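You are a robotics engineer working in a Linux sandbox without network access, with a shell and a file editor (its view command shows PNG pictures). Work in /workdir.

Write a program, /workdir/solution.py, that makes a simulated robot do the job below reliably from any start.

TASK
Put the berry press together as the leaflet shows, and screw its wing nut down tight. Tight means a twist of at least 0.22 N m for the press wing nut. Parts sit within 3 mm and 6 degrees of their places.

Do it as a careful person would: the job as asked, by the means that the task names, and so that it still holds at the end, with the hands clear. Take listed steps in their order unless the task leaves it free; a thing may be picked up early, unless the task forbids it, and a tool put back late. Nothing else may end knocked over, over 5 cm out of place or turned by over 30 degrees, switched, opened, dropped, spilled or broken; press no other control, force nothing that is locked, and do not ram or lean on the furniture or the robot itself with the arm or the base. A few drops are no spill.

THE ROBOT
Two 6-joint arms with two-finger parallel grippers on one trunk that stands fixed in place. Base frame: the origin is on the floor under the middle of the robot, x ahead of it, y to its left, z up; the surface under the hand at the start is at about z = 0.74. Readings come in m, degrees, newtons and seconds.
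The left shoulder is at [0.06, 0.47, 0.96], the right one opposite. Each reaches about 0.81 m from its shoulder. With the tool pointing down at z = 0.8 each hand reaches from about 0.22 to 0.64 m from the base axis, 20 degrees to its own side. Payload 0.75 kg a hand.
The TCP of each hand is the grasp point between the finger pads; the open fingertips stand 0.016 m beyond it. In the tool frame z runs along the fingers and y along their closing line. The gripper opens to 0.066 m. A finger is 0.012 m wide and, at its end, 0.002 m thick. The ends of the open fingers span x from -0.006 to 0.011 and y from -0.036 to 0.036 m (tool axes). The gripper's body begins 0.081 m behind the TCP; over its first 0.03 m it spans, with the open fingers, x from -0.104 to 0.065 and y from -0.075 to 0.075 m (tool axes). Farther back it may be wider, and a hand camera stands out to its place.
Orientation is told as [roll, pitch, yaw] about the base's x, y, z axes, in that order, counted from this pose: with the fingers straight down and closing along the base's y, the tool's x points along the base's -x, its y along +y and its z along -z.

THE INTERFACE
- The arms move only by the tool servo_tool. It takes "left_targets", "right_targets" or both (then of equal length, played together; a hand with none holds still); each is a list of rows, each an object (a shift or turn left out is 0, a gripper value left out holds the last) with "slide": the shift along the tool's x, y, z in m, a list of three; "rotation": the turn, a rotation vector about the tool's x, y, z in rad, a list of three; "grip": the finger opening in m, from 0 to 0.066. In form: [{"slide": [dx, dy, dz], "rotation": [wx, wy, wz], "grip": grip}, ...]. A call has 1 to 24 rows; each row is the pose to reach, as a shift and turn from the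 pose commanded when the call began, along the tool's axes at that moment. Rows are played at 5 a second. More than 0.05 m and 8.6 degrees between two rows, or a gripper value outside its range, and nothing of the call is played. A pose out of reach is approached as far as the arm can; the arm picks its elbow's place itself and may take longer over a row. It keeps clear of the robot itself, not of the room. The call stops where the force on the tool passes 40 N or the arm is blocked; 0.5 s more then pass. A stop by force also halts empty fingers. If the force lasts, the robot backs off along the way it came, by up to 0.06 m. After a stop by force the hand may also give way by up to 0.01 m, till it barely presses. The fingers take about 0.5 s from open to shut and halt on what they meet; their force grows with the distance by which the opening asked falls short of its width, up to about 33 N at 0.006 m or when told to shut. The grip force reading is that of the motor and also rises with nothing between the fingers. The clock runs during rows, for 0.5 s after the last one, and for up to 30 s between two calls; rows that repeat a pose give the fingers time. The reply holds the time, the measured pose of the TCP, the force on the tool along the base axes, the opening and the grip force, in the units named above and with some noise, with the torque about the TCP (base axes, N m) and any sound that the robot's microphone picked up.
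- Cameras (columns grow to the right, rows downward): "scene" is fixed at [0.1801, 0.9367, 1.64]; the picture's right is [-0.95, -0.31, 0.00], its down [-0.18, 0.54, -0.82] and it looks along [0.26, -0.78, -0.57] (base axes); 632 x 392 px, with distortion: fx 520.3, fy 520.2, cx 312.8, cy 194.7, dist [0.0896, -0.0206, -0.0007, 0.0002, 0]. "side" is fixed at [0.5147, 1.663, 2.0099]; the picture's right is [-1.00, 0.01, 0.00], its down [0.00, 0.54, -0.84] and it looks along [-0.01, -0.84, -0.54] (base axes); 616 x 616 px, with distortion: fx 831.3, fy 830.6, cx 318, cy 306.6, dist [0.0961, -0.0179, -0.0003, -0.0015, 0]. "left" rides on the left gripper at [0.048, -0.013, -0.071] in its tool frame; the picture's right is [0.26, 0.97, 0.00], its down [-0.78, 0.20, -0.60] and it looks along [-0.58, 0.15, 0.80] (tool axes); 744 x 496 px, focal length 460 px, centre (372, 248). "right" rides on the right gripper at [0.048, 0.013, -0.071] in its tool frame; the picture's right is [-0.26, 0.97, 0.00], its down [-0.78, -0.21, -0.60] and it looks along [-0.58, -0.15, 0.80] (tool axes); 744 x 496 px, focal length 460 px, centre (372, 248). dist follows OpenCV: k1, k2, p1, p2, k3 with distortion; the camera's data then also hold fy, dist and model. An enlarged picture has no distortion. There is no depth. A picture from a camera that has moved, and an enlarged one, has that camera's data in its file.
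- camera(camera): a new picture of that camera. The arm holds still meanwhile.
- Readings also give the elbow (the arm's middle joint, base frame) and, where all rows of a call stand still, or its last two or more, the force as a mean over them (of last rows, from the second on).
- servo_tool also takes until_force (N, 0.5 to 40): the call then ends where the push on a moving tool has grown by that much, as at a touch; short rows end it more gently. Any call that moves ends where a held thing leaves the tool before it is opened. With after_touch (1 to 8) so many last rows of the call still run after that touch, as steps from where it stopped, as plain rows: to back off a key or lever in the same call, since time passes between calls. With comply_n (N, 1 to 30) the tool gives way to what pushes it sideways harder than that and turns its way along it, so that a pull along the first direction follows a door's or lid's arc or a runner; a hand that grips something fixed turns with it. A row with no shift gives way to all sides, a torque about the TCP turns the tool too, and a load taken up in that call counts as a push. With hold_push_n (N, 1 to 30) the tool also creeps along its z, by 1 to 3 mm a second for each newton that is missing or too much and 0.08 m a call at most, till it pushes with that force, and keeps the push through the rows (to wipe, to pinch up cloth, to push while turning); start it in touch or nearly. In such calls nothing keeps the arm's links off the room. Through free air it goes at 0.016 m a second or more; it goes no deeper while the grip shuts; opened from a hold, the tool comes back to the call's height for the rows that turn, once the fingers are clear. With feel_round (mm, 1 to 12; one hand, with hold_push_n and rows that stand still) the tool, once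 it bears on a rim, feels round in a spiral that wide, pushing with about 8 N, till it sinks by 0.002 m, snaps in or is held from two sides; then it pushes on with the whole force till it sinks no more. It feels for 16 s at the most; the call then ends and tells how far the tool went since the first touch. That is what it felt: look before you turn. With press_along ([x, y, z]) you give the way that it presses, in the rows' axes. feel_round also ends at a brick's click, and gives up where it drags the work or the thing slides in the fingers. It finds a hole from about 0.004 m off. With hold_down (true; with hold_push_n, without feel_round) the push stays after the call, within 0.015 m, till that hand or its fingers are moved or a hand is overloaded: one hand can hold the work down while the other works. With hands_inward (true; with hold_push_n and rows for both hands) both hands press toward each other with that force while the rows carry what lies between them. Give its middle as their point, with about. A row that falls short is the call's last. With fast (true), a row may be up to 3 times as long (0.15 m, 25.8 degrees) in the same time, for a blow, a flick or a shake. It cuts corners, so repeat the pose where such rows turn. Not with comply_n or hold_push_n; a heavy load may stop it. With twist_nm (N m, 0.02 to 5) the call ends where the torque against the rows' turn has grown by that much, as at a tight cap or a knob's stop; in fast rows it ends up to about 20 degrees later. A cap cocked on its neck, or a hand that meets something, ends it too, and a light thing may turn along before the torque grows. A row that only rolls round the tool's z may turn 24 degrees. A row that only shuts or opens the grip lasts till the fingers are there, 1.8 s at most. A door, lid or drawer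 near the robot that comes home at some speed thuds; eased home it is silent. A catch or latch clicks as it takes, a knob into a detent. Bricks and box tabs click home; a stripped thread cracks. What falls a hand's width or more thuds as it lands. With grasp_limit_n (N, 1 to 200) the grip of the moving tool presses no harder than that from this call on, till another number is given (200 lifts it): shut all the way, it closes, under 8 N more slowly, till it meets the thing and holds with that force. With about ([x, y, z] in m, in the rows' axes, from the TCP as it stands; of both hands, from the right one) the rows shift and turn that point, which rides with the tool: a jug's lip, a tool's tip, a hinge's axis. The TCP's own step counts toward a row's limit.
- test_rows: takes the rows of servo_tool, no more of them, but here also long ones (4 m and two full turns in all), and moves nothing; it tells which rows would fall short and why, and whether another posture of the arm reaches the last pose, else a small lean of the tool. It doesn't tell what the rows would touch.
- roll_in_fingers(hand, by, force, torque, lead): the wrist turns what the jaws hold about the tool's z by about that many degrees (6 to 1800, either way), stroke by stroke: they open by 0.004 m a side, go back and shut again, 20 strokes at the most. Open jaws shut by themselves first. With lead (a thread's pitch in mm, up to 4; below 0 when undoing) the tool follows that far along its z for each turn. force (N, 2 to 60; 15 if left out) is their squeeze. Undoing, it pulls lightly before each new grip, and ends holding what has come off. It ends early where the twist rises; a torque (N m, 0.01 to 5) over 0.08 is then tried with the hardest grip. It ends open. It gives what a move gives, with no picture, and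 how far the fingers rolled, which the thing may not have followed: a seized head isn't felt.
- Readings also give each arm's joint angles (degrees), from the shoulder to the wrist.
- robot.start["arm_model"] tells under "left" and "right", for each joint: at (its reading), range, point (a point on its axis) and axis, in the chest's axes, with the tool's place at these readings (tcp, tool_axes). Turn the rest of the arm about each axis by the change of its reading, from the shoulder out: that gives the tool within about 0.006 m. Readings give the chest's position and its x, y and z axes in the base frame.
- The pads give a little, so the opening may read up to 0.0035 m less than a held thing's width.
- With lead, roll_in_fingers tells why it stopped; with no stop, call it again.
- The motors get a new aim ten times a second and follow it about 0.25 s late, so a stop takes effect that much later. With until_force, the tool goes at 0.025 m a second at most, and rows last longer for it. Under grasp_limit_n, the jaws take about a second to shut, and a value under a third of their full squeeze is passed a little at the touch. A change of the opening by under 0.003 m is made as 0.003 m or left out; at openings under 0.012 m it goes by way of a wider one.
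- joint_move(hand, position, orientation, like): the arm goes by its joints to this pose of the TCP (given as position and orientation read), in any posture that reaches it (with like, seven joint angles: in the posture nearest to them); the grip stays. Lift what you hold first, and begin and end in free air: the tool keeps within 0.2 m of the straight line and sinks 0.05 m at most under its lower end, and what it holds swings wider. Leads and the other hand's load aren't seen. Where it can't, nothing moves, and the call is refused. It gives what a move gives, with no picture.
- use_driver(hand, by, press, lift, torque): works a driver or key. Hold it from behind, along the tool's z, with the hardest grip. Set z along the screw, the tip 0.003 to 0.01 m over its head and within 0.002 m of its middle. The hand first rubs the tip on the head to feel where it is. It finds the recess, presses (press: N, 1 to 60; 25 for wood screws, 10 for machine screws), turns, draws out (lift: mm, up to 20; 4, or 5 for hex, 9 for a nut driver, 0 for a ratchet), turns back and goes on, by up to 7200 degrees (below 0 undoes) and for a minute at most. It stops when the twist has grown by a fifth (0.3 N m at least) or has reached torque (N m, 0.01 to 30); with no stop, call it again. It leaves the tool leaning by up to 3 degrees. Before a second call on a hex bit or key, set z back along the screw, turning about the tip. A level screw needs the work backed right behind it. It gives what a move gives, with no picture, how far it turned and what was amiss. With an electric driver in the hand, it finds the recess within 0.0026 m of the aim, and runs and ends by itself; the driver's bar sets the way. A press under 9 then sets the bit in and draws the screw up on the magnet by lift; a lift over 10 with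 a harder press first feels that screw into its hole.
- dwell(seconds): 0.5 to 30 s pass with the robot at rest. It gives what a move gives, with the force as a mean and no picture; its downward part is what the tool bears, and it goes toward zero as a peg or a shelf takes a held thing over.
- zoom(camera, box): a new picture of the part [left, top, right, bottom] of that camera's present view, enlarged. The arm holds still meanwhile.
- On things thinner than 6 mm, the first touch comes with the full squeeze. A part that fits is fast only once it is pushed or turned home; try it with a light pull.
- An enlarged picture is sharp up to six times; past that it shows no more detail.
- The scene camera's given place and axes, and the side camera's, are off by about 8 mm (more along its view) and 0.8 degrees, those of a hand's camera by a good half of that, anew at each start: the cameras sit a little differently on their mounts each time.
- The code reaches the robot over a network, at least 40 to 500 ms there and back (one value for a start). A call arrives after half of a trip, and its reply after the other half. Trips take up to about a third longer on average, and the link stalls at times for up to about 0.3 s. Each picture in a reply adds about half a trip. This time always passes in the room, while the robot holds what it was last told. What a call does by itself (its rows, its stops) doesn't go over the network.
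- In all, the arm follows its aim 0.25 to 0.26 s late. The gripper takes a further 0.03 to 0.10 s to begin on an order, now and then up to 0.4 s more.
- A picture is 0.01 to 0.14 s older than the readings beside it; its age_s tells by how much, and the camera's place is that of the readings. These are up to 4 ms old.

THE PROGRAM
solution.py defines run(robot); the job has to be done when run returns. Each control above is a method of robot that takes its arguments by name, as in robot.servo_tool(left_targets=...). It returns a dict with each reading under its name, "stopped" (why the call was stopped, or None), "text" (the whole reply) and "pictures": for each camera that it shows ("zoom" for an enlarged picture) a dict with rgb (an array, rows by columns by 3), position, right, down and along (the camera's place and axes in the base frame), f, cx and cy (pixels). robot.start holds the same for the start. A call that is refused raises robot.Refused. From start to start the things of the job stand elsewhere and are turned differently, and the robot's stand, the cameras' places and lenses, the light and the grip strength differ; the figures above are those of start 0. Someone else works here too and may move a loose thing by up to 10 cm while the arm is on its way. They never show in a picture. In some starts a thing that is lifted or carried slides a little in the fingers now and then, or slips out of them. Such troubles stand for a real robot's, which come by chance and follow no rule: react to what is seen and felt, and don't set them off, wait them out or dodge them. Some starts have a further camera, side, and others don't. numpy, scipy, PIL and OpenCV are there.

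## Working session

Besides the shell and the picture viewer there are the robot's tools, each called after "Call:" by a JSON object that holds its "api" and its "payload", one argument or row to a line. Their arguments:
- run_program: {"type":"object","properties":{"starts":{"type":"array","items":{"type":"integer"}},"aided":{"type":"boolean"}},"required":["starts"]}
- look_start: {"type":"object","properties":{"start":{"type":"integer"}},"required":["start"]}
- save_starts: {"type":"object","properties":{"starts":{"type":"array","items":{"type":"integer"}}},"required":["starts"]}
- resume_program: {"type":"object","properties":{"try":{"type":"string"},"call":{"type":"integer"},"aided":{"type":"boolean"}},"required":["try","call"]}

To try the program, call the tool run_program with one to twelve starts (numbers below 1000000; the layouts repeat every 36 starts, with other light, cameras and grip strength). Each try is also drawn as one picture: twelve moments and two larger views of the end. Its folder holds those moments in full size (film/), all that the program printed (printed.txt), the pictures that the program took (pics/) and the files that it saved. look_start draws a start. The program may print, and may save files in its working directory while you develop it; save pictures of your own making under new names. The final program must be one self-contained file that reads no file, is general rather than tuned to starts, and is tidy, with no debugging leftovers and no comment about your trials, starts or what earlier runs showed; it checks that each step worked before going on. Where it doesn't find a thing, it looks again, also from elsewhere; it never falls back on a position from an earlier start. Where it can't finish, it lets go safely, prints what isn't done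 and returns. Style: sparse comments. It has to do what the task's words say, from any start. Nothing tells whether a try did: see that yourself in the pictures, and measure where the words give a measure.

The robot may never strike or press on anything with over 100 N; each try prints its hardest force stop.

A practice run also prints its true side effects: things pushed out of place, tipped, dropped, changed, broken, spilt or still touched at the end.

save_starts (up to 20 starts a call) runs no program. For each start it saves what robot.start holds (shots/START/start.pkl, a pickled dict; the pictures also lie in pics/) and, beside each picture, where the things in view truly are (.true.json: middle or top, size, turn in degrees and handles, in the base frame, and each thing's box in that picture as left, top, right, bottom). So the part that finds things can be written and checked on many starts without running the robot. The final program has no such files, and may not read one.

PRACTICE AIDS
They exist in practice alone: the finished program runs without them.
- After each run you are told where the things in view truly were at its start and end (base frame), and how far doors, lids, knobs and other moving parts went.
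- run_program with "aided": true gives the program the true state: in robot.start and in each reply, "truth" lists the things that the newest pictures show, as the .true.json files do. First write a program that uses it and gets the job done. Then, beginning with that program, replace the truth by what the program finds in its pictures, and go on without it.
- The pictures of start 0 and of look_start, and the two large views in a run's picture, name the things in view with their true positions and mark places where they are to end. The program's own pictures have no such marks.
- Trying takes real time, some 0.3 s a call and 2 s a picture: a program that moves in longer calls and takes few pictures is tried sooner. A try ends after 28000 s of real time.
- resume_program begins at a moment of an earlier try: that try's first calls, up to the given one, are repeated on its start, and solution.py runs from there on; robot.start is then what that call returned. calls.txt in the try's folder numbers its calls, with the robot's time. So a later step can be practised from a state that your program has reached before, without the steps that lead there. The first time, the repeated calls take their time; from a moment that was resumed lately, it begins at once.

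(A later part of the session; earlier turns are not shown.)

```bash
cd /workdir; cat src/a_core.py src/b_fit.py
```

```text
import copy

import cv2
import numpy as np
from scipy.ndimage import uniform_filter1d
from scipy.sparse.csgraph import dijkstra
from scipy.spatial.transform import Rotation

MM = 0.001
DEG = np.pi / 180
EX, EY, EZ = np.eye(3)


# ---------------------------------------------------------------- rigid poses

def unit(v):
    v = np.asarray(v, float)
    return v / (np.linalg.norm(v, axis=-1, keepdims=True) + 1e-12)


def rot(v):
    return Rotation.from_rotvec(v).as_matrix()


def rotvec(R):
    return Rotation.from_matrix(R).as_rotvec()


def pose(p=(0, 0, 0), R=None):
    T = np.eye(4)
    T[:3, 3] = p
    if R is not None:
        T[:3, :3] = R
    return T


def upright(p, yaw=0.0):
    return pose(p, rot(EZ * yaw))


def inv(T):
    return pose(-T[:3, :3].T @ T[:3, 3], T[:3, :3].T)


def apply(T, P):
    return np.asarray(P, float) @ T[:3, :3].T + T[:3, 3]


def step(d):
    return pose(d[:3], rot(d[3:]))


def gap(A, B):
    """The shift and turn from pose A to pose B, in A's axes."""
    D = inv(A) @ B
    return np.r_[D[:3, 3], rotvec(D[:3, :3])]


def shifted(T, d):
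    return pose(T[:3, 3] + d, T[:3, :3])


def yaw_of(T):
    return np.arctan2(T[1, 0] - T[0, 1], T[0, 0] + T[1, 1])


def tilt_of(T):
    return np.arccos(np.clip(T[2, 2], -1, 1))


def wrap(a, period=2 * np.pi):
    return (a + period / 2) % period - period / 2


def heading(a):
    return np.array([np.cos(a), np.sin(a), 0.0])


def spread(mm, deg):
    """A pose covariance from standard deviations in mm and degrees."""
    return np.diag(np.r_[np.ones(3) * mm * MM, np.ones(3) * deg * DEG] ** 2 + 1e-14)


class Frame:
    """A pose relative to a parent frame."""

    def __init__(self, T, parent=None):
        self.T, self.parent = np.array(T, float), parent

    @property
    def world(self):
        return self.T if self.parent is None else self.parent.world @ self.T

    def within(self, other):
        return self is other or (self.parent is not None and self.parent.within(other))


# ---------------------------------------------------------------- shapes

class Shape:
    """Edge samples to look for, and the solids that hide what lies behind them."""

    def __init__(self, pitch=2 * MM):
        self.pitch = pitch
        self.edges = np.zeros((0, 14))  # point, tangent, two face normals, rounding, weight
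        self.hulls = np.zeros((0, 6, 4))
        self.tubes = []
        self.cells = []
        self.low, self.high = np.full(3, np.inf), np.full(3, -np.inf)

    def bound(self, points):
        self.low = np.minimum(self.low, np.min(points, 0))
        self.high = np.maximum(self.high, np.max(points, 0))

    def add(self, P, D, A=(0, 0, 0), B=(0, 0, 0), rounding=0.0, weight=1.0):
        n = len(P)
        cols = [np.broadcast_to(c, (n, 3)) for c in (P, D, A, B)]
        self.edges = np.r_[self.edges, np.c_[(*cols, np.full(n, rounding), np.full(n, weight))]]

    def line(self, a, b, A=(0, 0, 0), B=(0, 0, 0), rounding=0.0, weight=1.0, n=None):
        a, b = np.asarray(a, float), np.asarray(b, float)
        n = n or max(2, int(np.linalg.norm(b - a) / self.pitch + 0.37))
        t = (np.arange(n) + 0.8) / (n + 0.6)
        self.add(a + t[:, None] * (b - a), unit(b - a), A, B, rounding, weight)

    def circle(self, r, z, at=(0, 0), weight=1.0, n=None):
        n = n or max(16, int(2 * np.pi * r / self.pitch + 0.37))
        a = np.arange(n) * 2 * np.pi / n
        c, s, o = np.cos(a), np.sin(a), np.zeros(n)
        self.add(np.c_[at[0] + r * c, at[1] + r * s, o + z], np.c_[-s, c, o], weight=weight)

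    def barrel(self, r, a, b, weight=1.0):
        for side in (r, -r):
            self.line(a, b, rounding=side, weight=weight)

    def tube(self, inner, outer, low, high):
        self.tubes.append((inner, outer, low, high))
        self.bound([(-outer, -outer, low), (outer, outer, high)])

    def wedge(self, corners):
        """A convex solid with eight corners, ordered like those of a 2 x 2 x 2 array."""
        q = np.array(corners, float)
        i, j, k = np.array([(0, 1, 2), (4, 5, 6), (0, 2, 6), (1, 3, 7), (0, 1, 4), (2, 3, 6)]).T
        normals = unit(np.cross(q[j] - q[i], q[k] - q[i]))
        normals *= np.sign((normals * (q[i] - q.mean(0))).sum(1, keepdims=True))
        self.hulls = np.r_[self.hulls, np.c_[normals, (normals @ q.T).max(1)][None]]
        self.cells.append(q.reshape(2, 2, 2, 3))
        self.bound(q)

    def block(self, T, size, rounding=0.0):
        half = np.asarray(size) / 2 - rounding * 0.5
        self.wedge(apply(T, [half * (x, y, z) for x in (-1, 1) for y in (-1, 1) for z in (-1, 1)]))

    def box(self, T, size, rounding=0.0, bottom=1.0, weight=1.0):
        self.block(T, size, rounding)
        half, R = np.asarray(size) / 2 - rounding, T[:3, :3]
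        for k in range(3):
            i, j = (k + 1) % 3, (k + 2) % 3
            for si in (-1, 1):
                for sj in (-1, 1):
                    mid = T[:3, 3] + si * half[i] * R[:, i] + sj * half[j] * R[:, j]
                    low = (i == 2 and si < 0) or (j == 2 and sj < 0)
                    w = weight * (bottom if low else 1.0)
                    if w:
                        self.line(mid - half[k] * R[:, k], mid + half[k] * R[:, k],
                                  si * R[:, i], sj * R[:, j], rounding, w)

    def outline(self, eye):
        """The edge points, tangents and weights as seen from eye (in the shape's frame)."""
        P, D, A, B = (self.edges[:, i:i + 3] for i in (0, 3, 6, 9))
        r, view = self.edges[:, 12:13], eye - P
        view = view - D * (view * D).sum(1, keepdims=True)
        sine = np.minimum(np.abs(r) / (np.linalg.norm(view, axis=1, keepdims=True) + 1e-9), 0.9)
        side = unit(np.cross(D, view))
        corner = unit(A + B)
        flip = np.where((side * corner).sum(1, keepdims=True) < 0, -1, 1) * np.sign(r)
        graze = side * flip * np.sqrt(1 - sine ** 2) + unit(view) * sine
        crease = ((A * view).sum(1) * (B * view).sum(1) > 0)[:, None]
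        return P + np.abs(r) * np.where(crease, corner, graze), D, self.edges[:, 13]

    def hides(self, eye, P, grow=-0.12 * MM):
        """Which sight lines from eye to P (in the shape's frame) pass through the shape."""
        ray = P - eye
        end = 1 - 0.25 * MM / np.linalg.norm(ray, axis=1)
        hit = np.zeros(len(P), bool)
        if len(self.hulls):
            n, d = self.hulls[..., :3].reshape(-1, 3), self.hulls[..., 3].ravel() + grow
            den = (ray @ n.T).astype(np.float32) + np.float32(1e-12)
            t = ((d - n @ eye).astype(np.float32) / den).reshape(len(P), -1, 6)
            front = (den < 0).reshape(t.shape)
            enter = np.maximum(np.where(front, t, -9).max(2), 0.02)
            hit |= (enter < np.minimum(np.where(front, 9, t).min(2), end[:, None])).any(1)
        a, b = (ray[:, :2] ** 2).sum(1) + 1e-14, ray[:, :2] @ eye[:2]

        def chord(r):
            disc = b * b - a * (eye[:2] @ eye[:2] - r * r)
            root = np.sqrt(np.maximum(disc, 0))
            return (-b - root) / a, (-b + root) / a

        for inner, outer, low, high in self.tubes:
            ta, tb = ((z - eye[2]) / (ray[:, 2] + 1e-12) for z in (low - grow, high + grow))
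            t0, t1 = chord(outer + grow)
            t0 = np.maximum(np.maximum(t0, np.minimum(ta, tb)), 0.02)
            t1 = np.minimum(np.minimum(t1, np.maximum(ta, tb)), end)
            u0, u1 = chord(max(inner - grow, 0) if inner else 0)
            hit |= (t0 < t1) & ((t0 < u0) | (t1 > u1))
        return hit

    def distance(self, P):
        """A lower bound on the signed distance of each point from the shape."""
        d = np.full(len(P), np.inf)
        if len(self.hulls):
            planes = self.hulls.reshape(-1, 4).astype(np.float32)
            beyond = planes[:, :3] @ P.T.astype(np.float32) - planes[:, 3:]
            d = beyond.reshape(-1, 6, len(P)).max(1).min(0)
        for inner, outer, low, high in self.tubes:
            dr = np.maximum(inner - r, r - outer) if inner else r - outer
            dz = np.maximum(low - P[:, 2], P[:, 2] - high)
            outside = np.hypot(np.maximum(dr, 0), np.maximum(dz, 0))
            d = np.minimum(d, outside + np.minimum(np.maximum(dr, dz), 0))
        return d

    def skin(self, spacing):
        """Points spread over the shape's surface."""
        out = []
        for cell in self.cells:
            shares = []
            for axis in range(3):
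                length = np.linalg.norm(np.diff(cell, axis=axis), axis=-1).max()
                t = np.linspace(0, 1, int(length / spacing) + 2)
                shares.append(np.c_[1 - t, t])
            grid = np.einsum('ai,bj,ck,ijkx->abcx', *shares, cell)
            face = np.ones(grid.shape[:3], bool)
            face[1:-1, 1:-1, 1:-1] = False
            out.append(grid[face])
        for _, r, low, high in self.tubes:
            a = np.linspace(0, 2 * np.pi, int(2 * np.pi * r / spacing) + 3)[1:]
            for z in np.linspace(low, high, int((high - low) / spacing) + 2):
                out.append(np.c_[r * np.cos(a), r * np.sin(a), np.full(len(a), z)])
        return np.concatenate(out)


class Body:
    def __init__(self, shape, frame):
        self.shape, self.frame = shape, frame


# ---------------------------------------------------------------- pictures

class View:
    """A picture, its camera's frame, the bodies to fit in it, and others that only hide."""

    def __init__(self, picture, frame=None, bodies=(), screens=()):
        rgb = picture['rgb']
        self.f, self.centre = picture['f'], np.array([picture['cx'], picture['cy']]) - 0.5
        if 'dist' in picture:
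            K = np.array([[self.f, 0, self.centre[0]], [0, self.f, self.centre[1]], [0, 0, 1]])
            given = K.copy()
            given[1, 1] = picture.get('fy', self.f)
            rgb = cv2.undistort(rgb, given, np.asarray(picture['dist'], float), None, K)
        self.rgb = rgb
        self.size = np.array(rgb.shape[1::-1])
        self.image = cv2.GaussianBlur(rgb.astype(np.float32), (0, 0), 0.6)
        axes = np.c_[picture['right'], picture['down'], picture['along']]
        self.given = pose(picture['position'], Rotation.from_matrix(axes).as_matrix())
        self.frame = frame or Frame(self.given)
        self.bodies, self.screens = list(bodies), list(screens)

    def project(self, X):
        C = apply(inv(self.frame.world), X)
        depth = np.maximum(C[..., 2], 1e-3)
        return self.centre + self.f * C[..., :2] / depth[..., None], depth

    def inside(self, uv, margin=4):
        return ((uv > margin) & (uv < self.size - 1 - margin)).all(-1)

    def hidden(self, X, own=None):
        eye, out = self.frame.world[:3, 3], np.zeros(len(X), bool)
        for body in self.bodies + self.screens:
            back, shape = inv(body.frame.world), body.shape
            o, P = apply(back, eye), apply(back, X)
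            ends = [(corner - o) / (P - o + 1e-12) for corner in (shape.low - MM, shape.high + MM)]
            near = np.maximum(np.minimum(*ends).max(1), 0) < np.minimum(np.maximum(*ends).min(1), 1)
            todo = np.flatnonzero(near & ~out)
            if len(todo):
                grow = -0.12 * MM if body is own else 0.8 * MM if body in self.screens else 0.0
                out[todo] = shape.hides(o, P[todo], grow)
        return out

    def edges(self, body, keep=None, whole=False):
        """Visible edge samples: their indices, places, pixels, normals, weights and gains."""
        W, cam = body.frame.world, self.frame.world
        P, D, w = body.shape.outline(apply(inv(W), cam[:3, 3]))
        X, D = apply(W, P), D @ W[:3, :3].T
        uv, depth = self.project(X)
        along = (self.project(X + D * 1e-4)[0] - uv) * (body.shape.pitch / 1e-4)
        length = np.linalg.norm(along, axis=1)
        if keep is None:
            keep = np.flatnonzero((whole | self.inside(uv)) & (depth > 0.02) & (length > 0.5 * (not whole)))
            keep = keep[~self.hidden(X[keep], body)]
        X, uv, depth, along = X[keep], uv[keep], depth[keep], unit(along[keep])
        normal = np.c_[-along[:, 1], along[:, 0]]
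        gain = np.c_[normal * self.f, -(normal * (uv - self.centre)).sum(1)] / depth[:, None]
        return keep, X, uv, normal, w[keep] * np.minimum(length[keep] / 4, 1), gain @ cam[:3, :3].T

    def profiles(self, uv, normal, reach):
        """Edge strength across each sample, at whole pixel offsets from -reach to reach."""
        s = np.arange(-reach - 1, reach + 2, dtype=np.float32)
        total = 0
        for t in (-2, -1, 0, 1, 2):
            x = uv[:, :1] + normal[:, :1] * s + normal[:, 1:] * t
            y = uv[:, 1:] + normal[:, 1:] * s - normal[:, :1] * t
            total = total + cv2.remap(self.image, x.astype(np.float32), y.astype(np.float32),
                                      cv2.INTER_LINEAR, borderMode=cv2.BORDER_REPLICATE)
        level = uniform_filter1d(total, 11, axis=1, mode='nearest')[:, 1:-1] + 5 * 40
        slope = (total[:, 2:] - total[:, :-2]) / (2 * level)
        grey = slope.mean(2)
        return np.sqrt(grey ** 2 + 1.5 * ((slope - grey[..., None]) ** 2).sum(2))


# ---------------------------------------------------------------- fitting shapes to pictures

class Fit:
    """Moves free frames, each with a prior covariance, till the bodies' edges meet the pictures'."""

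    def __init__(self, views, free):
        self.views, self.frames = views, list(free)
        self.prior = [f.T.copy() for f in self.frames]
        self.info = np.zeros((6 * len(free),) * 2)
        for i, f in enumerate(self.frames):
            self.info[6 * i:6 * i + 6, 6 * i:6 * i + 6] = np.linalg.inv(free[f])
        self.cov = np.linalg.inv(self.info)
        self.support = {}

    def offset(self):
        return np.concatenate([gap(T, f.T) for T, f in zip(self.prior, self.frames)])

    def move(self, d):
        for i, f in enumerate(self.frames):
            f.T = f.T @ step(d[6 * i:6 * i + 6])

    def sample(self, reach):
        rows, self.groups, n = [], [], 0
        for view in self.views:
            for body in view.bodies:
                _, X, uv, normal, w, gain = view.edges(body)
                if len(X) < 4:
                    continue
                J = np.zeros((len(X), len(self.info)))
                for i, f in enumerate(self.frames):
                    sign = int(body.frame.within(f)) - int(view.frame.within(f))
                    if sign:
                        R, o = f.world[:3, :3], f.world[:3, 3]
                        J[:, 6 * i:6 * i + 6] = sign * np.c_[gain @ R, np.cross(X - o, gain) @ R]
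                rows.append((J, w, view.profiles(uv, normal, reach)))
                self.groups.append((view, body, slice(n, n + len(X))))
                n += len(X)
        return [np.concatenate(c) for c in zip(*rows)] if rows else None

    @staticmethod
    def peaks(E):
        """Where each profile has a crest, to a fraction of a pixel, and how clear it is."""
        left, mid, right = E[:, :-2], E[:, 1:-1], E[:, 2:]
        crest = (mid >= left) & (mid > right)
        where = np.arange(1, E.shape[1] - 1) - E.shape[1] // 2
        where = where + np.clip(0.5 * (left - right) / (left - 2 * mid + right - 1e-9), -0.5, 0.5)
        floor = max(0.012, 1.6 * np.percentile(E, 30))
        return where, np.where(crest, np.clip((mid - floor) / (mid + 1.5 * floor), 0, 1), 0)

    def search(self, reach, tries=400, rounds=7, seed=0):
        """A randomised search within reach pixels for the pose that explains the most edges."""
        got = self.sample(reach + 1)
        if got is None:
            return
        J, w, E = got
        pick = np.random.default_rng(seed).permutation(len(J))[:900]
        J, w = J[pick], w[pick] * min(1, 500 / w[pick].sum())
        clear = self.peaks(E[pick])[1].astype(np.float32)
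        rng, off = np.random.default_rng(seed), self.offset()
        rows = np.arange(len(J)) * (2 * reach + 3) + reach + 1

        def smoothed(width):
            k = np.arange(-int(3 * width) - 1, int(3 * width) + 2)
            out = np.zeros_like(clear)
            wide = np.pad(clear, ((0, 0), (-k[0], k[-1])))
            for i, g in enumerate(np.exp(-0.5 * (k / width) ** 2)):
                np.maximum(out, wide[:, i:i + clear.shape[1]] * np.float32(g), out=out)
            mean = out.mean(1, keepdims=True)
            return np.pad((out - mean) * w[:, None], ((0, 0), (1, 1))).ravel()

        def score(D, table):
            at = np.clip(np.rint(D @ J.T), -reach - 1, reach + 1).astype(np.int32) + rows
            return table[at].sum(1) - 1.0 * (((D + off) @ self.info) * (D + off)).sum(1)

        M = J.T @ J / len(J)

        def draw(n, pixels):
            L = np.linalg.cholesky(np.linalg.inv(self.info + M / pixels ** 2))
            return rng.standard_normal((n, len(off))) @ L.T

        width = max(reach / 7, 1.2)
        D = np.r_[np.zeros((1, len(off))), draw(3 * tries, reach / 3), draw(tries, reach / 6)]
        for _ in range(rounds):
            best = D[np.argsort(-score(D, smoothed(width)))[:tries // 12]]
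            D = np.r_[best, np.repeat(best, 12, 0) + draw(12 * len(best), 0.55 * width)]
            width = max(0.75 * width, 1.0)
        self.move(D[np.argmax(score(D, smoothed(1.0)))])

    def polish(self, widths=(2.5, 1.6, 1.1, 0.8)):
        got = self.sample(int(2 * widths[0]) + 2)
        if got is None:
            return
        J, w, E = got
        where, clear = self.peaks(E)
        d, off = np.zeros(len(self.info)), self.offset()
        for width in np.repeat(widths, 3):
            miss = where - (J @ d)[:, None]
            like = clear * np.exp(-0.5 * (miss / width) ** 2)
            total = like.sum(1)
            k = w * total / (total + 0.12)
            for _, _, part in self.groups:
                k[part] /= np.sqrt(1 + k[part].sum() / 150)
            H = (J.T * k) @ J + self.info
            pull = (like * miss).sum(1) / (total + 1e-9)
            d += np.linalg.solve(H, J.T @ (k * pull) - self.info @ (d + off))
        self.move(d)
        self.cov = np.linalg.inv(H)
        met = (clear * (np.abs(where - (J @ d)[:, None]) < 1.0)).max(1) > 0.1
        self.support = {(view, body): (float(w[part] @ met[part] / w[part].sum()), w[part].sum())
                        for view, body, part in self.groups}

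    def doubt(self):
        """How many pixels the edges may lie from where they are expected."""
        got = self.sample(1)
        return 0 if got is None else 3 * np.percentile(np.sqrt((got[0] @ self.cov * got[0]).sum(1)), 85)

    def run(self, reach=None, seed=0):
        reach = min(self.doubt(), 90) if reach is None else reach
        while reach > 5:
            self.search(int(reach), seed=seed)
            reach /= 3.5
        self.polish()
        self.polish((1.2, 0.8))
        return self

    def share(self, body=None, view=None):
        """The share of the expected edges that was found, and their amount."""
        got = [v for (a, b), v in self.support.items() if body in (None, b) and view in (None, a)]
        amount = sum(n for _, n in got)
        return (sum(s * n for s, n in got) / amount if amount else 0.0), amount

    def covariance(self, frame):
        i = 6 * self.frames.index(frame)
        return self.cov[i:i + 6, i:i + 6]


class Finder:
    """Looks for a shape anywhere on a plane in one view, by the direction of its edges."""

    WAYS = 8

    def __init__(self, view, slack):
        self.view = view
        level = 8 * (cv2.blur(view.image, (11, 11)) + 40)
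        gx, gy = (cv2.Sobel(view.image, -1, i, 1 - i) / level for i in (1, 0))
        strength = []
        for a in np.arange(self.WAYS) * np.pi / self.WAYS:
            slope = gx * np.float32(np.cos(a)) + gy * np.float32(np.sin(a))
            grey = slope.mean(2)
            strength.append(np.sqrt(grey ** 2 + 1.5 * ((slope - grey[..., None]) ** 2).sum(2)))
        floor = max(0.012, 1.6 * np.percentile(strength[0], 30))
        size = 2 * int(slack + 0.5) + 1
        disc = cv2.getStructuringElement(cv2.MORPH_ELLIPSE, (size, size))
        maps = []
        for s, across in zip(strength, np.roll(strength, self.WAYS // 2, 0)):
            clear = np.clip((s - floor) / (s + 1.5 * floor), 0, 1) * (s * s / (s * s + across ** 2 + 1e-9)) ** 3
            near = cv2.GaussianBlur(cv2.dilate(clear.astype(np.float32), disc), (0, 0), 0.5 * slack)
            maps.append(np.pad(near - 0.7 * cv2.blur(near, (7 * size, 7 * size)), 1))
        self.maps = np.array(maps)

    def scores(self, shape, T, shifts, samples=120):
        view = self.view
        bare = copy.copy(view)
        bare.bodies, bare.screens = [Body(shape, Frame(T))], []
        _, X, _, normal, w, _ = bare.edges(bare.bodies[0], whole=True)
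        if len(X) < 10:
            return np.zeros(len(shifts))
        pick = np.random.default_rng(0).permutation(len(X))[:samples]
        way = np.rint(np.arctan2(normal[pick, 1], normal[pick, 0]) * self.WAYS / np.pi).astype(int) % self.WAYS
        back = inv(view.frame.world)
        C = apply(back, X[pick]).astype(np.float32) + (shifts @ back[:3, :3].T).astype(np.float32)[:, None]
        scale = view.f / np.maximum(C[..., 2], 1e-3)
        u, v = (np.clip(C[..., i] * scale + view.centre[i] + 1.5, 0, view.size[i] + 1).astype(int) for i in (0, 1))
        return self.maps[way, v, u] @ w[pick] / w[pick].sum()

    def best(self, shape, rests, middle, radius, spacing, count=4):
        """The likeliest poses in sight: each of rests, shifted on the plane to within radius of middle."""
        tile = np.arange(-10, 10) * spacing
        shifts = np.stack(np.meshgrid(tile, tile, [0.0]), -1).reshape(-1, 3)
        n, found = int(radius / (20 * spacing) + 0.5), []
        for i, j in np.ndindex(2 * n + 1, 2 * n + 1):
            d = np.array([i - n, j - n, 0]) * 20 * spacing
            centres = middle + d + shifts + apply(rests[0], (shape.low + shape.high) / 2)
            uv, depth = self.view.project(centres)
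            inside = (np.linalg.norm(d + shifts, axis=1) < radius) & (depth > 0.05) & self.view.inside(uv)
            inside[inside] = ~self.view.hidden(centres[inside])
            if inside.any():
                for rest in rests:
                    T = shifted(rest, middle + d)
                    scores = self.scores(shape, T, shifts[inside])
                    found.append((scores.max(), shifted(T, shifts[inside][scores.argmax()])))
        chosen = []
        for score, T in sorted(found, key=lambda item: -item[0]):
            if all((np.abs(gap(T, other)) > [4 * spacing] * 3 + [0.3] * 3).any() for _, other in chosen):
                chosen.append((score, T))
            if len(chosen) == count:
                break
        return chosen
```

```bash
cd /workdir; cat src/c_shapes.py src/d_arm.py
```

```text
# ---------------------------------------------------------------- the things (sizes in mm)

TABLE = 0.74
SOCKET_RADIUS, FLOOR, SOCKET_TOP, ROD_TOP = 56 * MM, 40 * MM, 54.2 * MM, 205 * MM
STAVE = np.array([30, 10, 110]) * MM
RACK_FLOOR, RACK_TOP = 8 * MM, 20 * MM
RACK_SLOTS = [(i * 48 * MM, j * 64 * MM) for j in (1, 0, -1) for i in (-1, 0, 1)]
LUG_RADIUS, LUG_TOP, HOOP_LEDGE = 59.8 * MM, 36.5 * MM, 15.8 * MM
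FINGERTIP = np.array([3.3, 0, 18]) * MM


def mm(*values):
    return np.array(values, float) * MM


def base_shape():
    s = Shape(2.5 * MM)
    s.box(pose(mm(0, 0, 5.4)), mm(199.8, 210.1, 10.8), 1.5 * MM, bottom=0.3)
    for x in (-87.1, 87.1):
        for y in (-92, 92):
            s.circle(4 * MM, 13.6 * MM, mm(x, y))
    for r, z, w in ((84.7, 53.1, 1), (80.7, 53.1, 1), (84.7, 41.2, 1), (80.7, 40, 0.3), (3.9, 205, 1)):
        s.circle(r * MM, z * MM, weight=w)
    s.tube(*mm(80.7, 84.7, 41.2, 53.1))
    s.tube(*mm(0, 82.7, 37, 40))
    s.tube(*mm(0, 5.85, 40, 203))
    s.barrel(5.85 * MM, mm(0, 0, 40), mm(0, 0, 203))
    s.block(pose(mm(-96, 0, 43.5)), mm(24, 9, 9))
    for k in range(9):
        T = upright((0, 0, 0), np.pi + k * 40 * DEG)
        for r, half, z, w in ((45.9, 16.7, 54.2, 1), (66.1, 18.3, 54.2, 1), (45.9, 16.7, 40, 0.4),
                              (50.5, 15.5, 52.6, 0.7), (61.4, 15.5, 52.6, 0.7)):
            s.line(apply(T, mm(r, -half, z)), apply(T, mm(r, half, z)), weight=w)
        for y in (-1, 1):
            s.line(apply(T, mm(50.5, y * 15.5, 52.6)), apply(T, mm(61.4, y * 15.5, 52.6)), weight=0.7)
            s.line(apply(T, mm(52.5, y * 18.3, 54.2)), apply(T, mm(66.1, y * 18.3, 54.2)), weight=0.7)
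            s.block(T @ pose(mm(56, y * 16.9, 46.3)), mm(11, 2.8, 12.6))
        s.block(T @ pose(mm(48.2, 0, 46.3)), mm(4.6, 33.4, 12.6))
        s.block(T @ pose(mm(63.7, 0, 46.3)), mm(4.7, 36.6, 12.6))
    return s


def rack_shape(full=False):
    s = Shape(2.5 * MM)
    s.box(pose(mm(0, 0, 3.9)), mm(132.1, 190.3, 7.7), 1.5 * MM, bottom=0.4)
    for x, y in RACK_SLOTS:
        s.box(pose([x, y, 14 * MM]), mm(21.8, 36.7, 12), bottom=0.3, weight=0.7)
        if full:
            s.box(pose([x, y, RACK_FLOOR + STAVE[2] / 2]), STAVE[[1, 0, 2]], bottom=0)
    return s


def stave_shape():
    s = Shape(1.5 * MM)
    s.box(pose([0, 0, STAVE[2] / 2]), mm(30.1, 9.9, 110), 0.8 * MM)
    return s


def turned_shape(steps, bore, mouth=None):
    s, low = Shape(1.5 * MM), 0.0
    for r, z in np.array(steps) * MM:
        s.circle(r, z)
        s.circle(r, low, weight=0.6)
        s.barrel(r, [0, 0, low], [0, 0, z])
        s.tube((mouth or bore) * MM, r, low, z)
        low = z
    s.circle(bore * MM, low - ((mouth or bore) - bore) * MM)
    if mouth:
        s.circle(mouth * MM, low, weight=0.5)
    return s


def hoop_shape():
    s = Shape(2 * MM)
    for r, z, w in ((68.3, 0, 1), (68.3, 18.8, 1), (51.8, 18.8, 1), (51.8, 15.8, 0.6), (65.2, 0, 0.4)):
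        s.circle(r * MM, z * MM, weight=w)
    s.barrel(68.3 * MM, mm(0, 0, 0), mm(0, 0, 18.8))
    s.tube(*mm(65.2, 68.3, 0, 18.8))
    s.tube(*mm(51.8, 68.3, 15.8, 18.8))
    for x in (-LUG_RADIUS, LUG_RADIUS):
        s.box(pose([x, 0, 27.6 * MM]), mm(5.9, 23.9, 17.6), 1.5 * MM, bottom=0, weight=1.5)
    return s


def nut_shape():
    s = Shape(1 * MM)
    for r, z in ((13.7, 0), (11.95, 18), (6.2, 18)):
        s.circle(r * MM, z * MM)
    for side in (1, -1):
        s.line(mm(0, 0, 0), mm(0, 0, 18), rounding=side * np.linspace(13.6, 12.05, 16) * MM, n=16)
    for k in range(3):
        s.tube(*mm(6.2, 13.1 - 0.58 * k, 6 * k, 6 * k + 6))
    wing = ((12.6, 4.95), (29.6, 14.3), (33.5, 25.8), (28.2, 34.9), (17.95, 32.55), (10.4, 18))
    for side in (1, -1):
        for y in (-2.65, 2.65):
            for (x0, z0), (x1, z1) in zip(wing, wing[1:]):
                s.line(mm(side * x0, y, z0), mm(side * x1, y, z1), weight=0.7)
        for corners in ((0, 1, 5, 4), (1, 2, 4, 3)):
            s.wedge([mm(side * wing[i][0], y, wing[i][1]) for y in (-2.45, 2.45) for i in corners])
    return s


def finger_shape(side):
    """One finger, in the tool's axes, with the jaws shut."""
    def at(x, z, outer=0):
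        f = (18.05 - z) / 53.05
        return mm(x, side * (0.37 + 4.36 * f + outer * (1.6 + 18 * f)), z)

    s = Shape(1 * MM)
    s.line(at(8.41, 18.05), at(-1.72, 18.05))
    s.line(at(8.41, 18.05, 1), at(19.19, -35, 1))
    s.line(at(-1.72, 18.05), at(-19.12, -35))
    for a, b in (((8.41, 18.05), (19.19, -35)), ((2.41, -0.34), (9.66, -35)), ((2.41, -0.34), (-9.13, -35))):
        s.line(at(*a), at(*b), weight=0.5)
    s.wedge([at(x, z, o) for o in (0, 1)
              for x, z in ((8.41, 18.05), (-1.72, 18.05), (19.8, -38), (-20.1, -38))])
    for (w0, z0), (w1, z1) in (((20.5, -37), (29.5, -45)), ((29.5, -45), (30.5, -58)), ((30, -58), (18, -80))):
        s.wedge([mm(x, side * y, z) for y in (4.8, 28) for x, z in ((w0, z0), (-w0, z0), (w1, z1), (-w1, z1))])
    return s


def palm_shape():
    s = Shape()
    for side in (-1, 1):
        s.wedge([mm(x * half, side * y, z) for y, half in ((0, 35), (76, 22)) for x in (-1, 1) for z in (-80, -104)])
    s.block(pose(mm(0, 0, -165)), mm(72, 72, 130))
    s.block(pose(mm(-55, 0, -125)), mm(44, 36, 36))
    s.wedge([mm(x, y, z) for y in (-24, 24) for x, z in ((-105, -80), (-66, -99), (-124, -117), (-85, -137))])
    return s


def link_shape(length):
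    s = Shape()
    s.block(pose([0, 0, length / 2]), [0.09, 0.08, length + 0.06])
    return s


# ---------------------------------------------------------------- arm geometry

DOWN = np.diag([-1.0, 1.0, -1.0])


def leaning(towards, tilt):
    """The tool's axes when it points down, leaning by tilt towards a compass angle."""
    return rot(EZ * towards) @ rot(-EY * tilt) @ DOWN


def about(axis, angles):
    """Rotation matrices about the y (1) or z (2) axis."""
    i, j = (2, 0) if axis == 1 else (0, 1)
    R = np.zeros(np.shape(angles) + (3, 3))
    R[..., axis, axis] = 1
    R[..., i, i] = R[..., j, j] = np.cos(angles)
    R[..., j, i] = np.sin(angles)
    R[..., i, j] = -R[..., j, i]
    return R


def between(A, B, n):
    """n poses on the straight way from A (left out) to B."""
    d = gap(A, B)
    return np.array([A @ step(d * (i + 1) / n) for i in range(n)])


def read_pose(reply, hand):
    R = Rotation.from_euler('xyz', reply[hand + '_orientation'], degrees=True).as_matrix()
    return pose(reply[hand + '_position'], R @ DOWN)


class Chain:
    """One arm's kinematics. Joints: swing, shoulder, elbow, forearm roll, wrist, tool roll."""

    def __init__(self, model, chest):
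        self.use = [i for i, axis in enumerate(model['axis']) if np.any(axis)]
        self.shoulder, elbow, wrist = (np.array(model['point'])[self.use] + chest)[[1, 2, 4]]
        tool = pose(model['tcp'] + chest, np.array(model['tool_axes']).T)
        ends = [self.shoulder, elbow, wrist, tool[:3, 3]]
        self.upper, self.fore, self.hand = np.linalg.norm(np.diff(ends, axis=0), axis=1)
        q = self.inverse(tool)
        self.signs = np.sign((self.axes(q)[1] * np.array(model['axis'])[self.use]).sum(1))
        self.zero = q - self.signs * np.radians(model['at'])[self.use]
        self.limits = np.sort(self.zero + self.signs * np.radians(model['range'])[self.use].T, axis=0)
        self.limits[0, 2] = 14 * DEG  # short of the stretched elbow
        self.limits[0, 4] = 10 * DEG  # short of the straight wrist

    def links(self, q):
        """The poses of upper arm, forearm and tool."""
        swing = about(2, q[..., 0])
        R = [swing @ about(1, q[..., 1]), swing @ about(1, q[..., 1] + q[..., 2])]
        R.append(R[1] @ about(2, q[..., 3]) @ about(1, q[..., 4]) @ about(2, q[..., 5]))
        elbow = self.shoulder + self.upper * R[0][..., 2]
        tcp = elbow + self.fore * R[1][..., 2] + self.hand * R[2][..., 2]
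        T = np.zeros((3,) + q.shape[:-1] + (4, 4))
        T[..., 3, 3] = 1
        for i, p in enumerate((self.shoulder, elbow, tcp)):
            T[i, ..., :3, :3], T[i, ..., :3, 3] = R[i], p
        return T

    def forward(self, q):
        return self.links(q)[2]

    def axes(self, q):
        upper, fore, tool = self.links(q)
        wrist = tool[:3, 3] - self.hand * tool[:3, 2]
        points = [self.shoulder, self.shoulder, fore[:3, 3], wrist, wrist, wrist]
        pitch = fore[:3, :3] @ about(2, q[3])[:, 1]
        return np.array(points), np.array([EZ, upper[:3, 1], upper[:3, 1], fore[:3, 2], pitch, tool[:3, 2]])

    def jacobian(self, q):
        """The TCP's shift and turn per joint, in the base's axes."""
        points, axes = self.axes(q)
        return np.r_[np.cross(axes, self.forward(q)[:3, 3] - points).T, axes.T]

    def inverse(self, T):
        """The joints for a pose; beyond reach, the elbow's angle comes out below zero."""
        w = T[..., :3, 3] - self.hand * T[..., :3, 2] - self.shoulder
        cosine = ((w * w).sum(-1) - self.upper ** 2 - self.fore ** 2) / (2 * self.upper * self.fore)
        bend = np.arccos(np.clip(cosine, -1, 1))
        swing = np.arctan2(w[..., 1], w[..., 0])
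        lift = (np.arctan2(np.hypot(w[..., 0], w[..., 1]), w[..., 2])
                - np.arctan2(self.fore * np.sin(bend), self.upper + self.fore * np.cos(bend)))
        W = np.swapaxes(about(2, swing) @ about(1, lift + bend), -1, -2) @ T[..., :3, :3]
        return np.stack([swing, lift, np.where(cosine > 1, 1 - cosine, bend),
                         np.arctan2(W[..., 1, 2], W[..., 0, 2]), np.arccos(np.clip(W[..., 2, 2], -1, 1)),
                         np.arctan2(W[..., 2, 1], -W[..., 2, 0])], -1)

    def room(self, q):
        """How far the joints are from their nearest limit."""
        return np.minimum(q - self.limits[0], self.limits[1] - q).min(-1)


class ArmError:
    """A Kalman filter for how far the tool truly lies from where the motors read it.

    State: joint offsets, their slopes, a tool offset, a shift, and a local remainder.
    """

    LOCAL = np.r_[np.full(3, 0.7 * MM), np.full(3, 0.15 * DEG)]

    def __init__(self, chain):
        self.chain, self.x = chain, np.zeros(27)
        self.middle = np.array([0, 45, 60, 0, 50, 0]) * DEG
        self.P = np.diag(np.r_[np.array([1, 1.2, 1.2, 1.5, 2.5, 2]) * DEG, np.full(6, 0.006),
                               np.full(3, 2 * MM), np.full(3, 0.5 * DEG), np.full(3, 14 * MM),
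                               self.LOCAL] ** 2)
        self.last = None

    def joints(self, q):
        return q + self.x[:6] + self.x[6:12] * (q - self.middle)

    def tool_offset(self):
        return step(self.x[12:18] + self.x[21:])

    def true(self, q):
        T = self.chain.forward(self.joints(q)) @ self.tool_offset()
        T[..., :3, 3] += self.x[18:21]
        return T

    def solve(self, T):
        """The joint readings at which the tool truly stands at T."""
        T = np.array(T)
        T[..., :3, 3] -= self.x[18:21]
        q = self.chain.inverse(T @ inv(self.tool_offset()))
        return (q - self.x[:6] + self.x[6:12] * self.middle) / (1 + self.x[6:12])

    def gain(self, q):
        Rt = self.true(q)[:3, :3].T
        J = np.kron(np.eye(2), Rt) @ self.chain.jacobian(self.joints(q))
        return np.c_[J, J * (q - self.middle), np.eye(6), np.r_[Rt, np.zeros((3, 3))], np.eye(6)]

    def travel(self, q):
        if self.last is not None:
            keep = np.exp(-np.linalg.norm((q - self.last) * [1, 1, 1, 0.5, 0.5, 0.5]) / 0.8)
            scale = np.r_[np.ones(21), np.full(6, keep)]
            self.x, self.P = self.x * scale, self.P * np.outer(scale, scale)
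            self.P[21:, 21:] += np.diag(self.LOCAL ** 2) * (1 - keep ** 2)
        self.last = q

    def covariance(self, q):
        H = self.gain(q)
        return H @ self.P @ H.T + spread(0.25, 0.06)

    def learn(self, q, T, cov):
        """Takes in a fitted tool pose, whose fit began from covariance(q)."""
        S = self.covariance(q)
        K = self.P @ self.gain(q).T @ np.linalg.inv(S)
        self.x = self.x + K @ gap(self.true(q), T)
        self.P = self.P - K @ (S - cov) @ K.T


class Friction:
    """Learns how each joint trails its aim: a sag and a dead band, both growing with its load."""

    def __init__(self, chain):
        self.chain = chain
        self.x = np.array([[0, 0, 0.28, 0], [0, 2.2, 0.35, 0.7], [0, 1.7, 0.3, 0.4],
                           [0, 0, 0.18, 0], [0, 0, 0.22, 0], [0, 0, 0.28, 0]]).ravel() * DEG
        self.P = np.diag(np.tile(np.array([0.1, 0.4, 0.1, 0.25]) * DEG, 6) ** 2)

    def levers(self, q):
        upper, fore, hand = np.sin(q[1]), np.sin(q[1] + q[2]), np.sin(q[1] + q[2] + q[4] * np.cos(q[3]))
        return np.array([0, 0.3 * upper + 0.25 * fore + 0.07 * hand, 0.3 * fore + 0.1 * hand,
                         0.3 * np.sin(q[3]) * np.sin(q[4]) * fore, 0.3 * hand, 0])

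    def band(self, q):
        """Each joint rests within half of aim + sag."""
        x, lever = self.x.reshape(6, 4).T, self.levers(q)
        return x[0] + x[1] * lever, np.maximum(x[2] + x[3] * np.abs(lever), 0.05 * DEG)

    def rest(self, q, aim):
        sag, half = self.band(q)
        return np.clip(q, aim + sag - half, aim + sag + half)

    def learn(self, q, way, lag, travelled, turning):
        drift = np.tile(np.array([0.05, 0.05, 0.04, 0.03]) * DEG, 6) ** 2
        self.P += np.diag(drift) * min(travelled + 0.03, 1)
        used, lever = np.flatnonzero(way), self.levers(q)
        if len(used):
            terms = np.c_[np.ones(6), lever, -way, -way * np.abs(lever)]
            H = (np.eye(6)[:, :, None] * terms).reshape(6, 24)[used]
            back = np.linalg.inv(self.chain.jacobian(q))[used]
            noise = back @ spread(0.4, 0.13 if turning else 0.035) @ back.T + np.eye(len(used)) * (0.04 * DEG) ** 2
            K = self.P @ H.T @ np.linalg.inv(H @ self.P @ H.T + noise)
            self.x += K @ np.clip(lag[used] - H @ self.x, -0.7 * DEG, 0.7 * DEG)
            self.P -= K @ H @ self.P

    def slide(self, q, aim, lever, shift):
        """The aim's turn-free shift that moves a point, lever from the TCP, by shift."""
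        sag, half = self.band(q)
        J = self.chain.jacobian(q)
        point, joints = J[:3] + np.cross(J[3:].T, lever).T, np.linalg.inv(self.chain.jacobian(aim))[:, :3]
        ways = np.array(list(np.ndindex((3,) * 6))) - 1
        moving = point * np.abs(ways)[:, None]
        A, b = moving @ joints, shift - np.einsum('nij,nj->ni', moving, aim + sag - ways * half - q)
        At = np.swapaxes(A, 1, 2)
        slides = np.linalg.solve(At @ A + 1e-3 * np.eye(3), At @ b[..., None])[..., 0]
        moves = self.rest(q, aim + slides @ joints.T) - q
        cost = (((moves @ point.T - shift) * [1, 1, 0.5]) ** 2).sum(1) + 4e-4 * (slides ** 2).sum(1)
        return slides[np.argmin(cost + 3e-4 * ((moves @ J[3:].T) ** 2).sum(1))]
```

```bash
cd /workdir; cat src/e_hand.py src/f_space.py
```

```text
# ---------------------------------------------------------------- a hand

OPEN = 0.066
FINGERS = {side: finger_shape(side) for side in (1, -1)}
PALM = palm_shape()


class Trouble(Exception):
    """A step did not work."""


class Stopped(Trouble):
    """The robot broke off a move."""


class Hand:
    def __init__(self, robot, name, listeners):
        self.robot, self.name, self.listeners = robot, name, listeners
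        start = robot.start
        self.chain = Chain(start['arm_model'][name], np.array(start['chest position']))
        self.error, self.friction = ArmError(self.chain), Friction(self.chain)
        self.tool = Frame(np.eye(4))
        first = View(start['pictures'][name])
        self.given_mount, self.lens_data = inv(read_pose(start, name)) @ first.given, (first.f, first.size, first.centre)
        self.camera = Frame(self.given_mount, self.tool)
        self.fingers = [Body(FINGERS[side], Frame(np.eye(4), self.tool)) for side in (1, -1)]
        self.lens = Shape()
        self.lens.block(self.given_mount @ pose(mm(0, 0, -9)), mm(19, 19, 19))
        self.links = [Body(link_shape(length), Frame(np.eye(4))) for length in (self.chain.upper, self.chain.fore)]
        self.bodies = self.fingers + self.links + [Body(PALM, self.tool), Body(self.lens, self.tool)]
        self.finger_skin = [np.r_[FINGERS[side].skin(0.012), FINGERS[side].edges[::3, :3]] for side in (1, -1)]
        self.palm_skin = np.r_[PALM.skin(0.016), self.lens.skin(0.01)]
        upper, fore = (body.shape.skin(0.05) for body in self.links)
        self.link_skin = [upper[upper[:, 2] > 0.15], fore]
        self.held, self.hold, self.aim = None, None, None
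        listeners.append(self)
        self.hear(start)

    def hear(self, reply):
        self.angles = reply[self.name + '_joint angles']
        self.width = reply[self.name + '_gripper_width']
        self.squeeze = reply[self.name + '_finger_force']
        self.force = np.array(reply[self.name + '_force'])
        self.torque = np.array(reply[self.name + '_ft_torque'])
        for finger, side in zip(self.fingers, (1, -1)):
            finger.frame.T = pose(EY * side * self.width / 2)
        self.read(read_pose(reply, self.name))

    def read(self, T):
        self.q = self.chain.inverse(T)
        self.error.travel(self.q)
        self.refresh()

    def refresh(self):
        self.tool.T = self.error.true(self.q)
        for link, T in zip(self.links, self.chain.links(self.q)):
            link.frame.T = T

    def call(self, control, **arguments):
        reply = getattr(self.robot, control)(**arguments)
        for hand in self.listeners:
            hand.hear(reply)
        return reply

    def picture(self):
        picture = self.robot.camera(camera=self.name)['pictures'][self.name]
        view = View(picture, self.camera)
        self.read(view.given @ inv(self.given_mount))
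        return view

    def jump(self, q):
        """Goes by the joints, in free air; this also tells for sure what the arm is aimed at."""
        T = self.chain.forward(q)
        like = np.array(self.angles, float)
        like[self.chain.use] = np.degrees((q - self.chain.zero) * self.chain.signs)
        angles = Rotation.from_matrix(T[:3, :3] @ DOWN).as_euler('xyz', degrees=True)
        reply = self.call('joint_move', hand=self.name, position=T[:3, 3].tolist(),
                          orientation=angles.tolist(), like=like.tolist())
        if reply['stopped']:
            raise Stopped('the %s arm was stopped: %s' % (self.name, reply['stopped']))
        self.aim = T

    def play(self, aims, grip=None, **options):
        """Plays aim poses as rows; rows that turn are played less exactly than those that only shift."""
        rows, last = [], self.aim
        for T in aims:
            d = gap(last, T)
            n = int(max(np.linalg.norm(d[:3]) / 0.045, np.linalg.norm(d[3:]) / (8 * DEG))) + 1
            rows.extend(between(last, T, n))
            last = T
        for i in range(0, len(rows), 24):
            moves = np.round([gap(self.aim, T) for T in rows[i:i + 24]], 8)
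            targets = [dict(slide=d[:3].tolist(), rotation=d[3:].tolist()) for d in moves]
            if grip is not None:
                targets[0]['grip'] = float(np.clip(grip, 0, OPEN))
            stopped = self.call('servo_tool', **{self.name + '_targets': targets}, **options)['stopped']
            if stopped:
                self.aim = self.chain.forward(self.q - self.friction.band(self.q)[0])
                raise Stopped('the %s arm was stopped: %s' % (self.name, stopped))
            self.aim = self.aim @ step(moves[-1])

    def follow(self, path, free=True, relax=True, grip=None):
        """Follows joint readings, aiming ahead of each joint by its friction."""
        start, last, aims = self.q, self.q, []
        for q in path:
            sag, half = self.friction.band(q)
            way = np.clip((q - last) * len(path) / (0.3 * DEG), -1, 1)
            if not aims:
                aims.append(last - sag + 0.7 * way * half)
            aims.append(q - sag + way * half)
            last = q
        self.play(self.chain.forward(np.array(aims + aims[-1:] + [last - sag] * relax)), grip)
        if free:
            way = np.fix(way) * (way * (self.q - start) > 0.3 * DEG)
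            self.friction.learn(self.q, way, self.q - aims[-1], np.linalg.norm(self.q - start), True)

    def glide(self, T, pace=0.006, **options):
        """Moves the tool straight to T, by pace metres a row."""
        d = gap(self.tool.T, T)
        n = int(max(np.linalg.norm(d[:3]), 0.15 * np.linalg.norm(d[3:])) / pace) + 1
        path = self.error.solve(between(self.tool.T, T, n))
        if self.chain.room(path).min() < min(-3 * DEG, self.chain.room(self.q) - DEG):
            raise Trouble('out of the %s arm\'s reach' % self.name)
        self.follow(path, **options)

    def slide(self, target, point=(0, 0, 0), pace=0.004, free=True):
        """Brings a point of the tool straight to target with no turn of the aim."""
        start, origin = self.q, apply(self.tool.T, point)
        n = int(np.linalg.norm(target - origin) / pace) + 1
        q, aims = start, [self.aim]
        for i in range(n):
            T, aim = self.error.true(q), self.chain.inverse(aims[-1])
            wanted = origin + (target - origin) * (i + 1) / n - apply(T, point)
            aims.append(shifted(aims[-1], self.friction.slide(q, aim, T[:3, :3] @ point, wanted)))
            before, q = q, self.friction.rest(q, self.chain.inverse(aims[-1]))
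        self.play(aims[1:] + aims[-1:])
        if free:
            moved = (self.q - start) * (np.abs(self.q - start) > 0.15 * DEG) * (n == 1)
            way = np.sign(np.where(np.abs(q - before) > 0.01 * DEG, q - before, moved))
            self.friction.learn(self.q, way, self.q - self.chain.inverse(self.aim), np.linalg.norm(self.q - start), False)

    def settle(self, target, point=(0, 0, 0), within=0.6 * MM, height=1.5 * MM, tries=6):
        for _ in range(tries):
            miss = target - apply(self.tool.T, point)
            if np.hypot(*miss[:2]) < within and abs(miss[2]) < height:
                return
            self.slide(target - EZ * miss[2] * (abs(miss[2]) < 0.6 * height), point)

    def relax(self):
        """Aims at where the arm stands, so that it neither presses nor creeps."""
        self.play([self.chain.forward(self.q - self.friction.band(self.q)[0])])

    def grip(self, width, rows=4):
        self.play([self.aim] * rows, width)
        return self.width


# ---------------------------------------------------------------- free space and paths

class Space:
    """Distances between one moving hand and everything else."""

    FAR = 0.04

    def __init__(self, hand, obstacles, table, width=None, load=None):
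        self.hand, self.table = hand, table
        self.obstacles = [(body.shape, inv(body.frame.world)) for body in obstacles]
        width = hand.width if width is None else width
        fingers = [skin + EY * side * width / 2 for skin, side in zip(hand.finger_skin, (1, -1))]
        self.points = np.concatenate(fingers + [hand.palm_skin] + ([] if load is None else [load]))

    def measure(self, T, points):
        X = points @ np.swapaxes(T[:, :3, :3], 1, 2) + T[:, None, :3, 3]
        low, high = X.min(1), X.max(1)
        least = np.minimum(low[:, 2] - self.table, self.FAR)
        middle, radius = (low + high) / 2, np.linalg.norm(high - low, axis=1) / 2
        for shape, back in self.obstacles:
            c = apply(back, middle)
            off = np.linalg.norm(c - np.clip(c, shape.low, shape.high), axis=1)
            rows = np.flatnonzero(off < radius + self.FAR)
            if len(rows):
                P = apply(back, X[rows])
                i, j = np.nonzero(((P > shape.low - self.FAR) & (P < shape.high + self.FAR)).all(2))
                if len(i):
                    np.minimum.at(least, rows[i], shape.distance(P[i, j]))
        return least

    def clearance(self, Q):
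        Q = np.atleast_2d(Q)
        least = self.measure(self.hand.error.true(Q), self.points)
        for T, skin in zip(self.hand.chain.links(Q), self.hand.link_skin):
            least = np.minimum(least, self.measure(T, skin))
        return least

    def rate(self, poses):
        """The least joint room and clearance over tool poses that follow one another."""
        Q = self.hand.error.solve(poses)
        room = self.hand.chain.room(Q).min()
        if room < 0 or (len(Q) > 1 and np.abs(np.diff(Q, axis=0)).max() > 2):
            return min(room, -1e-3), -1.0
        return room, self.clearance(Q).min()

    def length(self, a, b):
        d = np.abs(b - a)
        return np.linalg.norm(d * [0.6, 0.6, 0.45, 0.13, 0.25, 0.12], axis=-1)

    def passable(self, a, b, need):
        n = int(self.length(a, b) / 0.014) + 2
        Q = a + np.linspace(0, 1, n)[:, None] * (b - a)
        return all((self.clearance(part) > need(part)).all() for part in (Q[2::4], Q) if len(part))

    def route(self, goal, margin=0.018):
        """Joint waypoints to goal, by a lazily checked road map."""
        start, error, rng = self.hand.q, self.hand.error, np.random.default_rng(0)
        ends = np.array([start, goal])
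        tight = self.clearance(ends) - 1.5 * MM

        def need(Q):
            return np.minimum(margin, np.min([c + 0.12 * self.length(e, Q) for c, e in zip(tight, ends)], 0))

        if self.passable(start, goal, need):
            return [goal]
        for count in (60, 250):
            poses = []
            for _ in range(count):
                share = rng.choice([0, 0, 1, 1, rng.random()])
                T = error.true(start + share * (goal - start))
                inward = unit((self.hand.chain.shoulder - T[:3, 3]) * [1, 1, 0])
                d = EZ * rng.uniform(0, 0.2) + inward * rng.uniform(0, 0.15) * rng.integers(2)
                poses.append(shifted(T, d + rng.normal(0, 0.0003 * count, 3) * rng.integers(2)))
            nodes = error.solve(poses)
            nodes = nodes[self.hand.chain.room(nodes) > 2 * DEG]
            nodes = np.r_[ends, nodes[self.clearance(nodes) > need(nodes)]] if len(nodes) else ends
            cost = self.length(nodes[:, None], nodes[None]) + 0.04
            cost[0, 1] = cost[1, 0] = np.inf
            checked = set()
            for _ in range(4 * count):
                total, before = dijkstra(cost, indices=1, return_predecessors=True)
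                if np.isinf(total[0]):
                    break
                way = [0]
                while way[-1] != 1:
                    way.append(before[way[-1]])
                for i, j in zip(way, way[1:]):
                    if (i, j) not in checked and not self.passable(nodes[i], nodes[j], need):
                        cost[i, j] = cost[j, i] = np.inf
                        break
                    checked.add((i, j))
                else:
                    return list(nodes[way[1:]])
        raise Trouble('no free way for the %s arm' % self.hand.name)

    def travel(self, T, opening=None, pace=0.03):
        hand = self.hand
        for q in self.route(hand.error.solve(T)):
            n = int(1.3 * self.length(hand.q, q) / pace) + 2
            t = np.linspace(0, 1, n + 1)[1:, None]
            eased = 0.4 * t + 0.6 * t * t * (3 - 2 * t)
            hand.follow(hand.q + eased * (q - hand.q), grip=opening)
```

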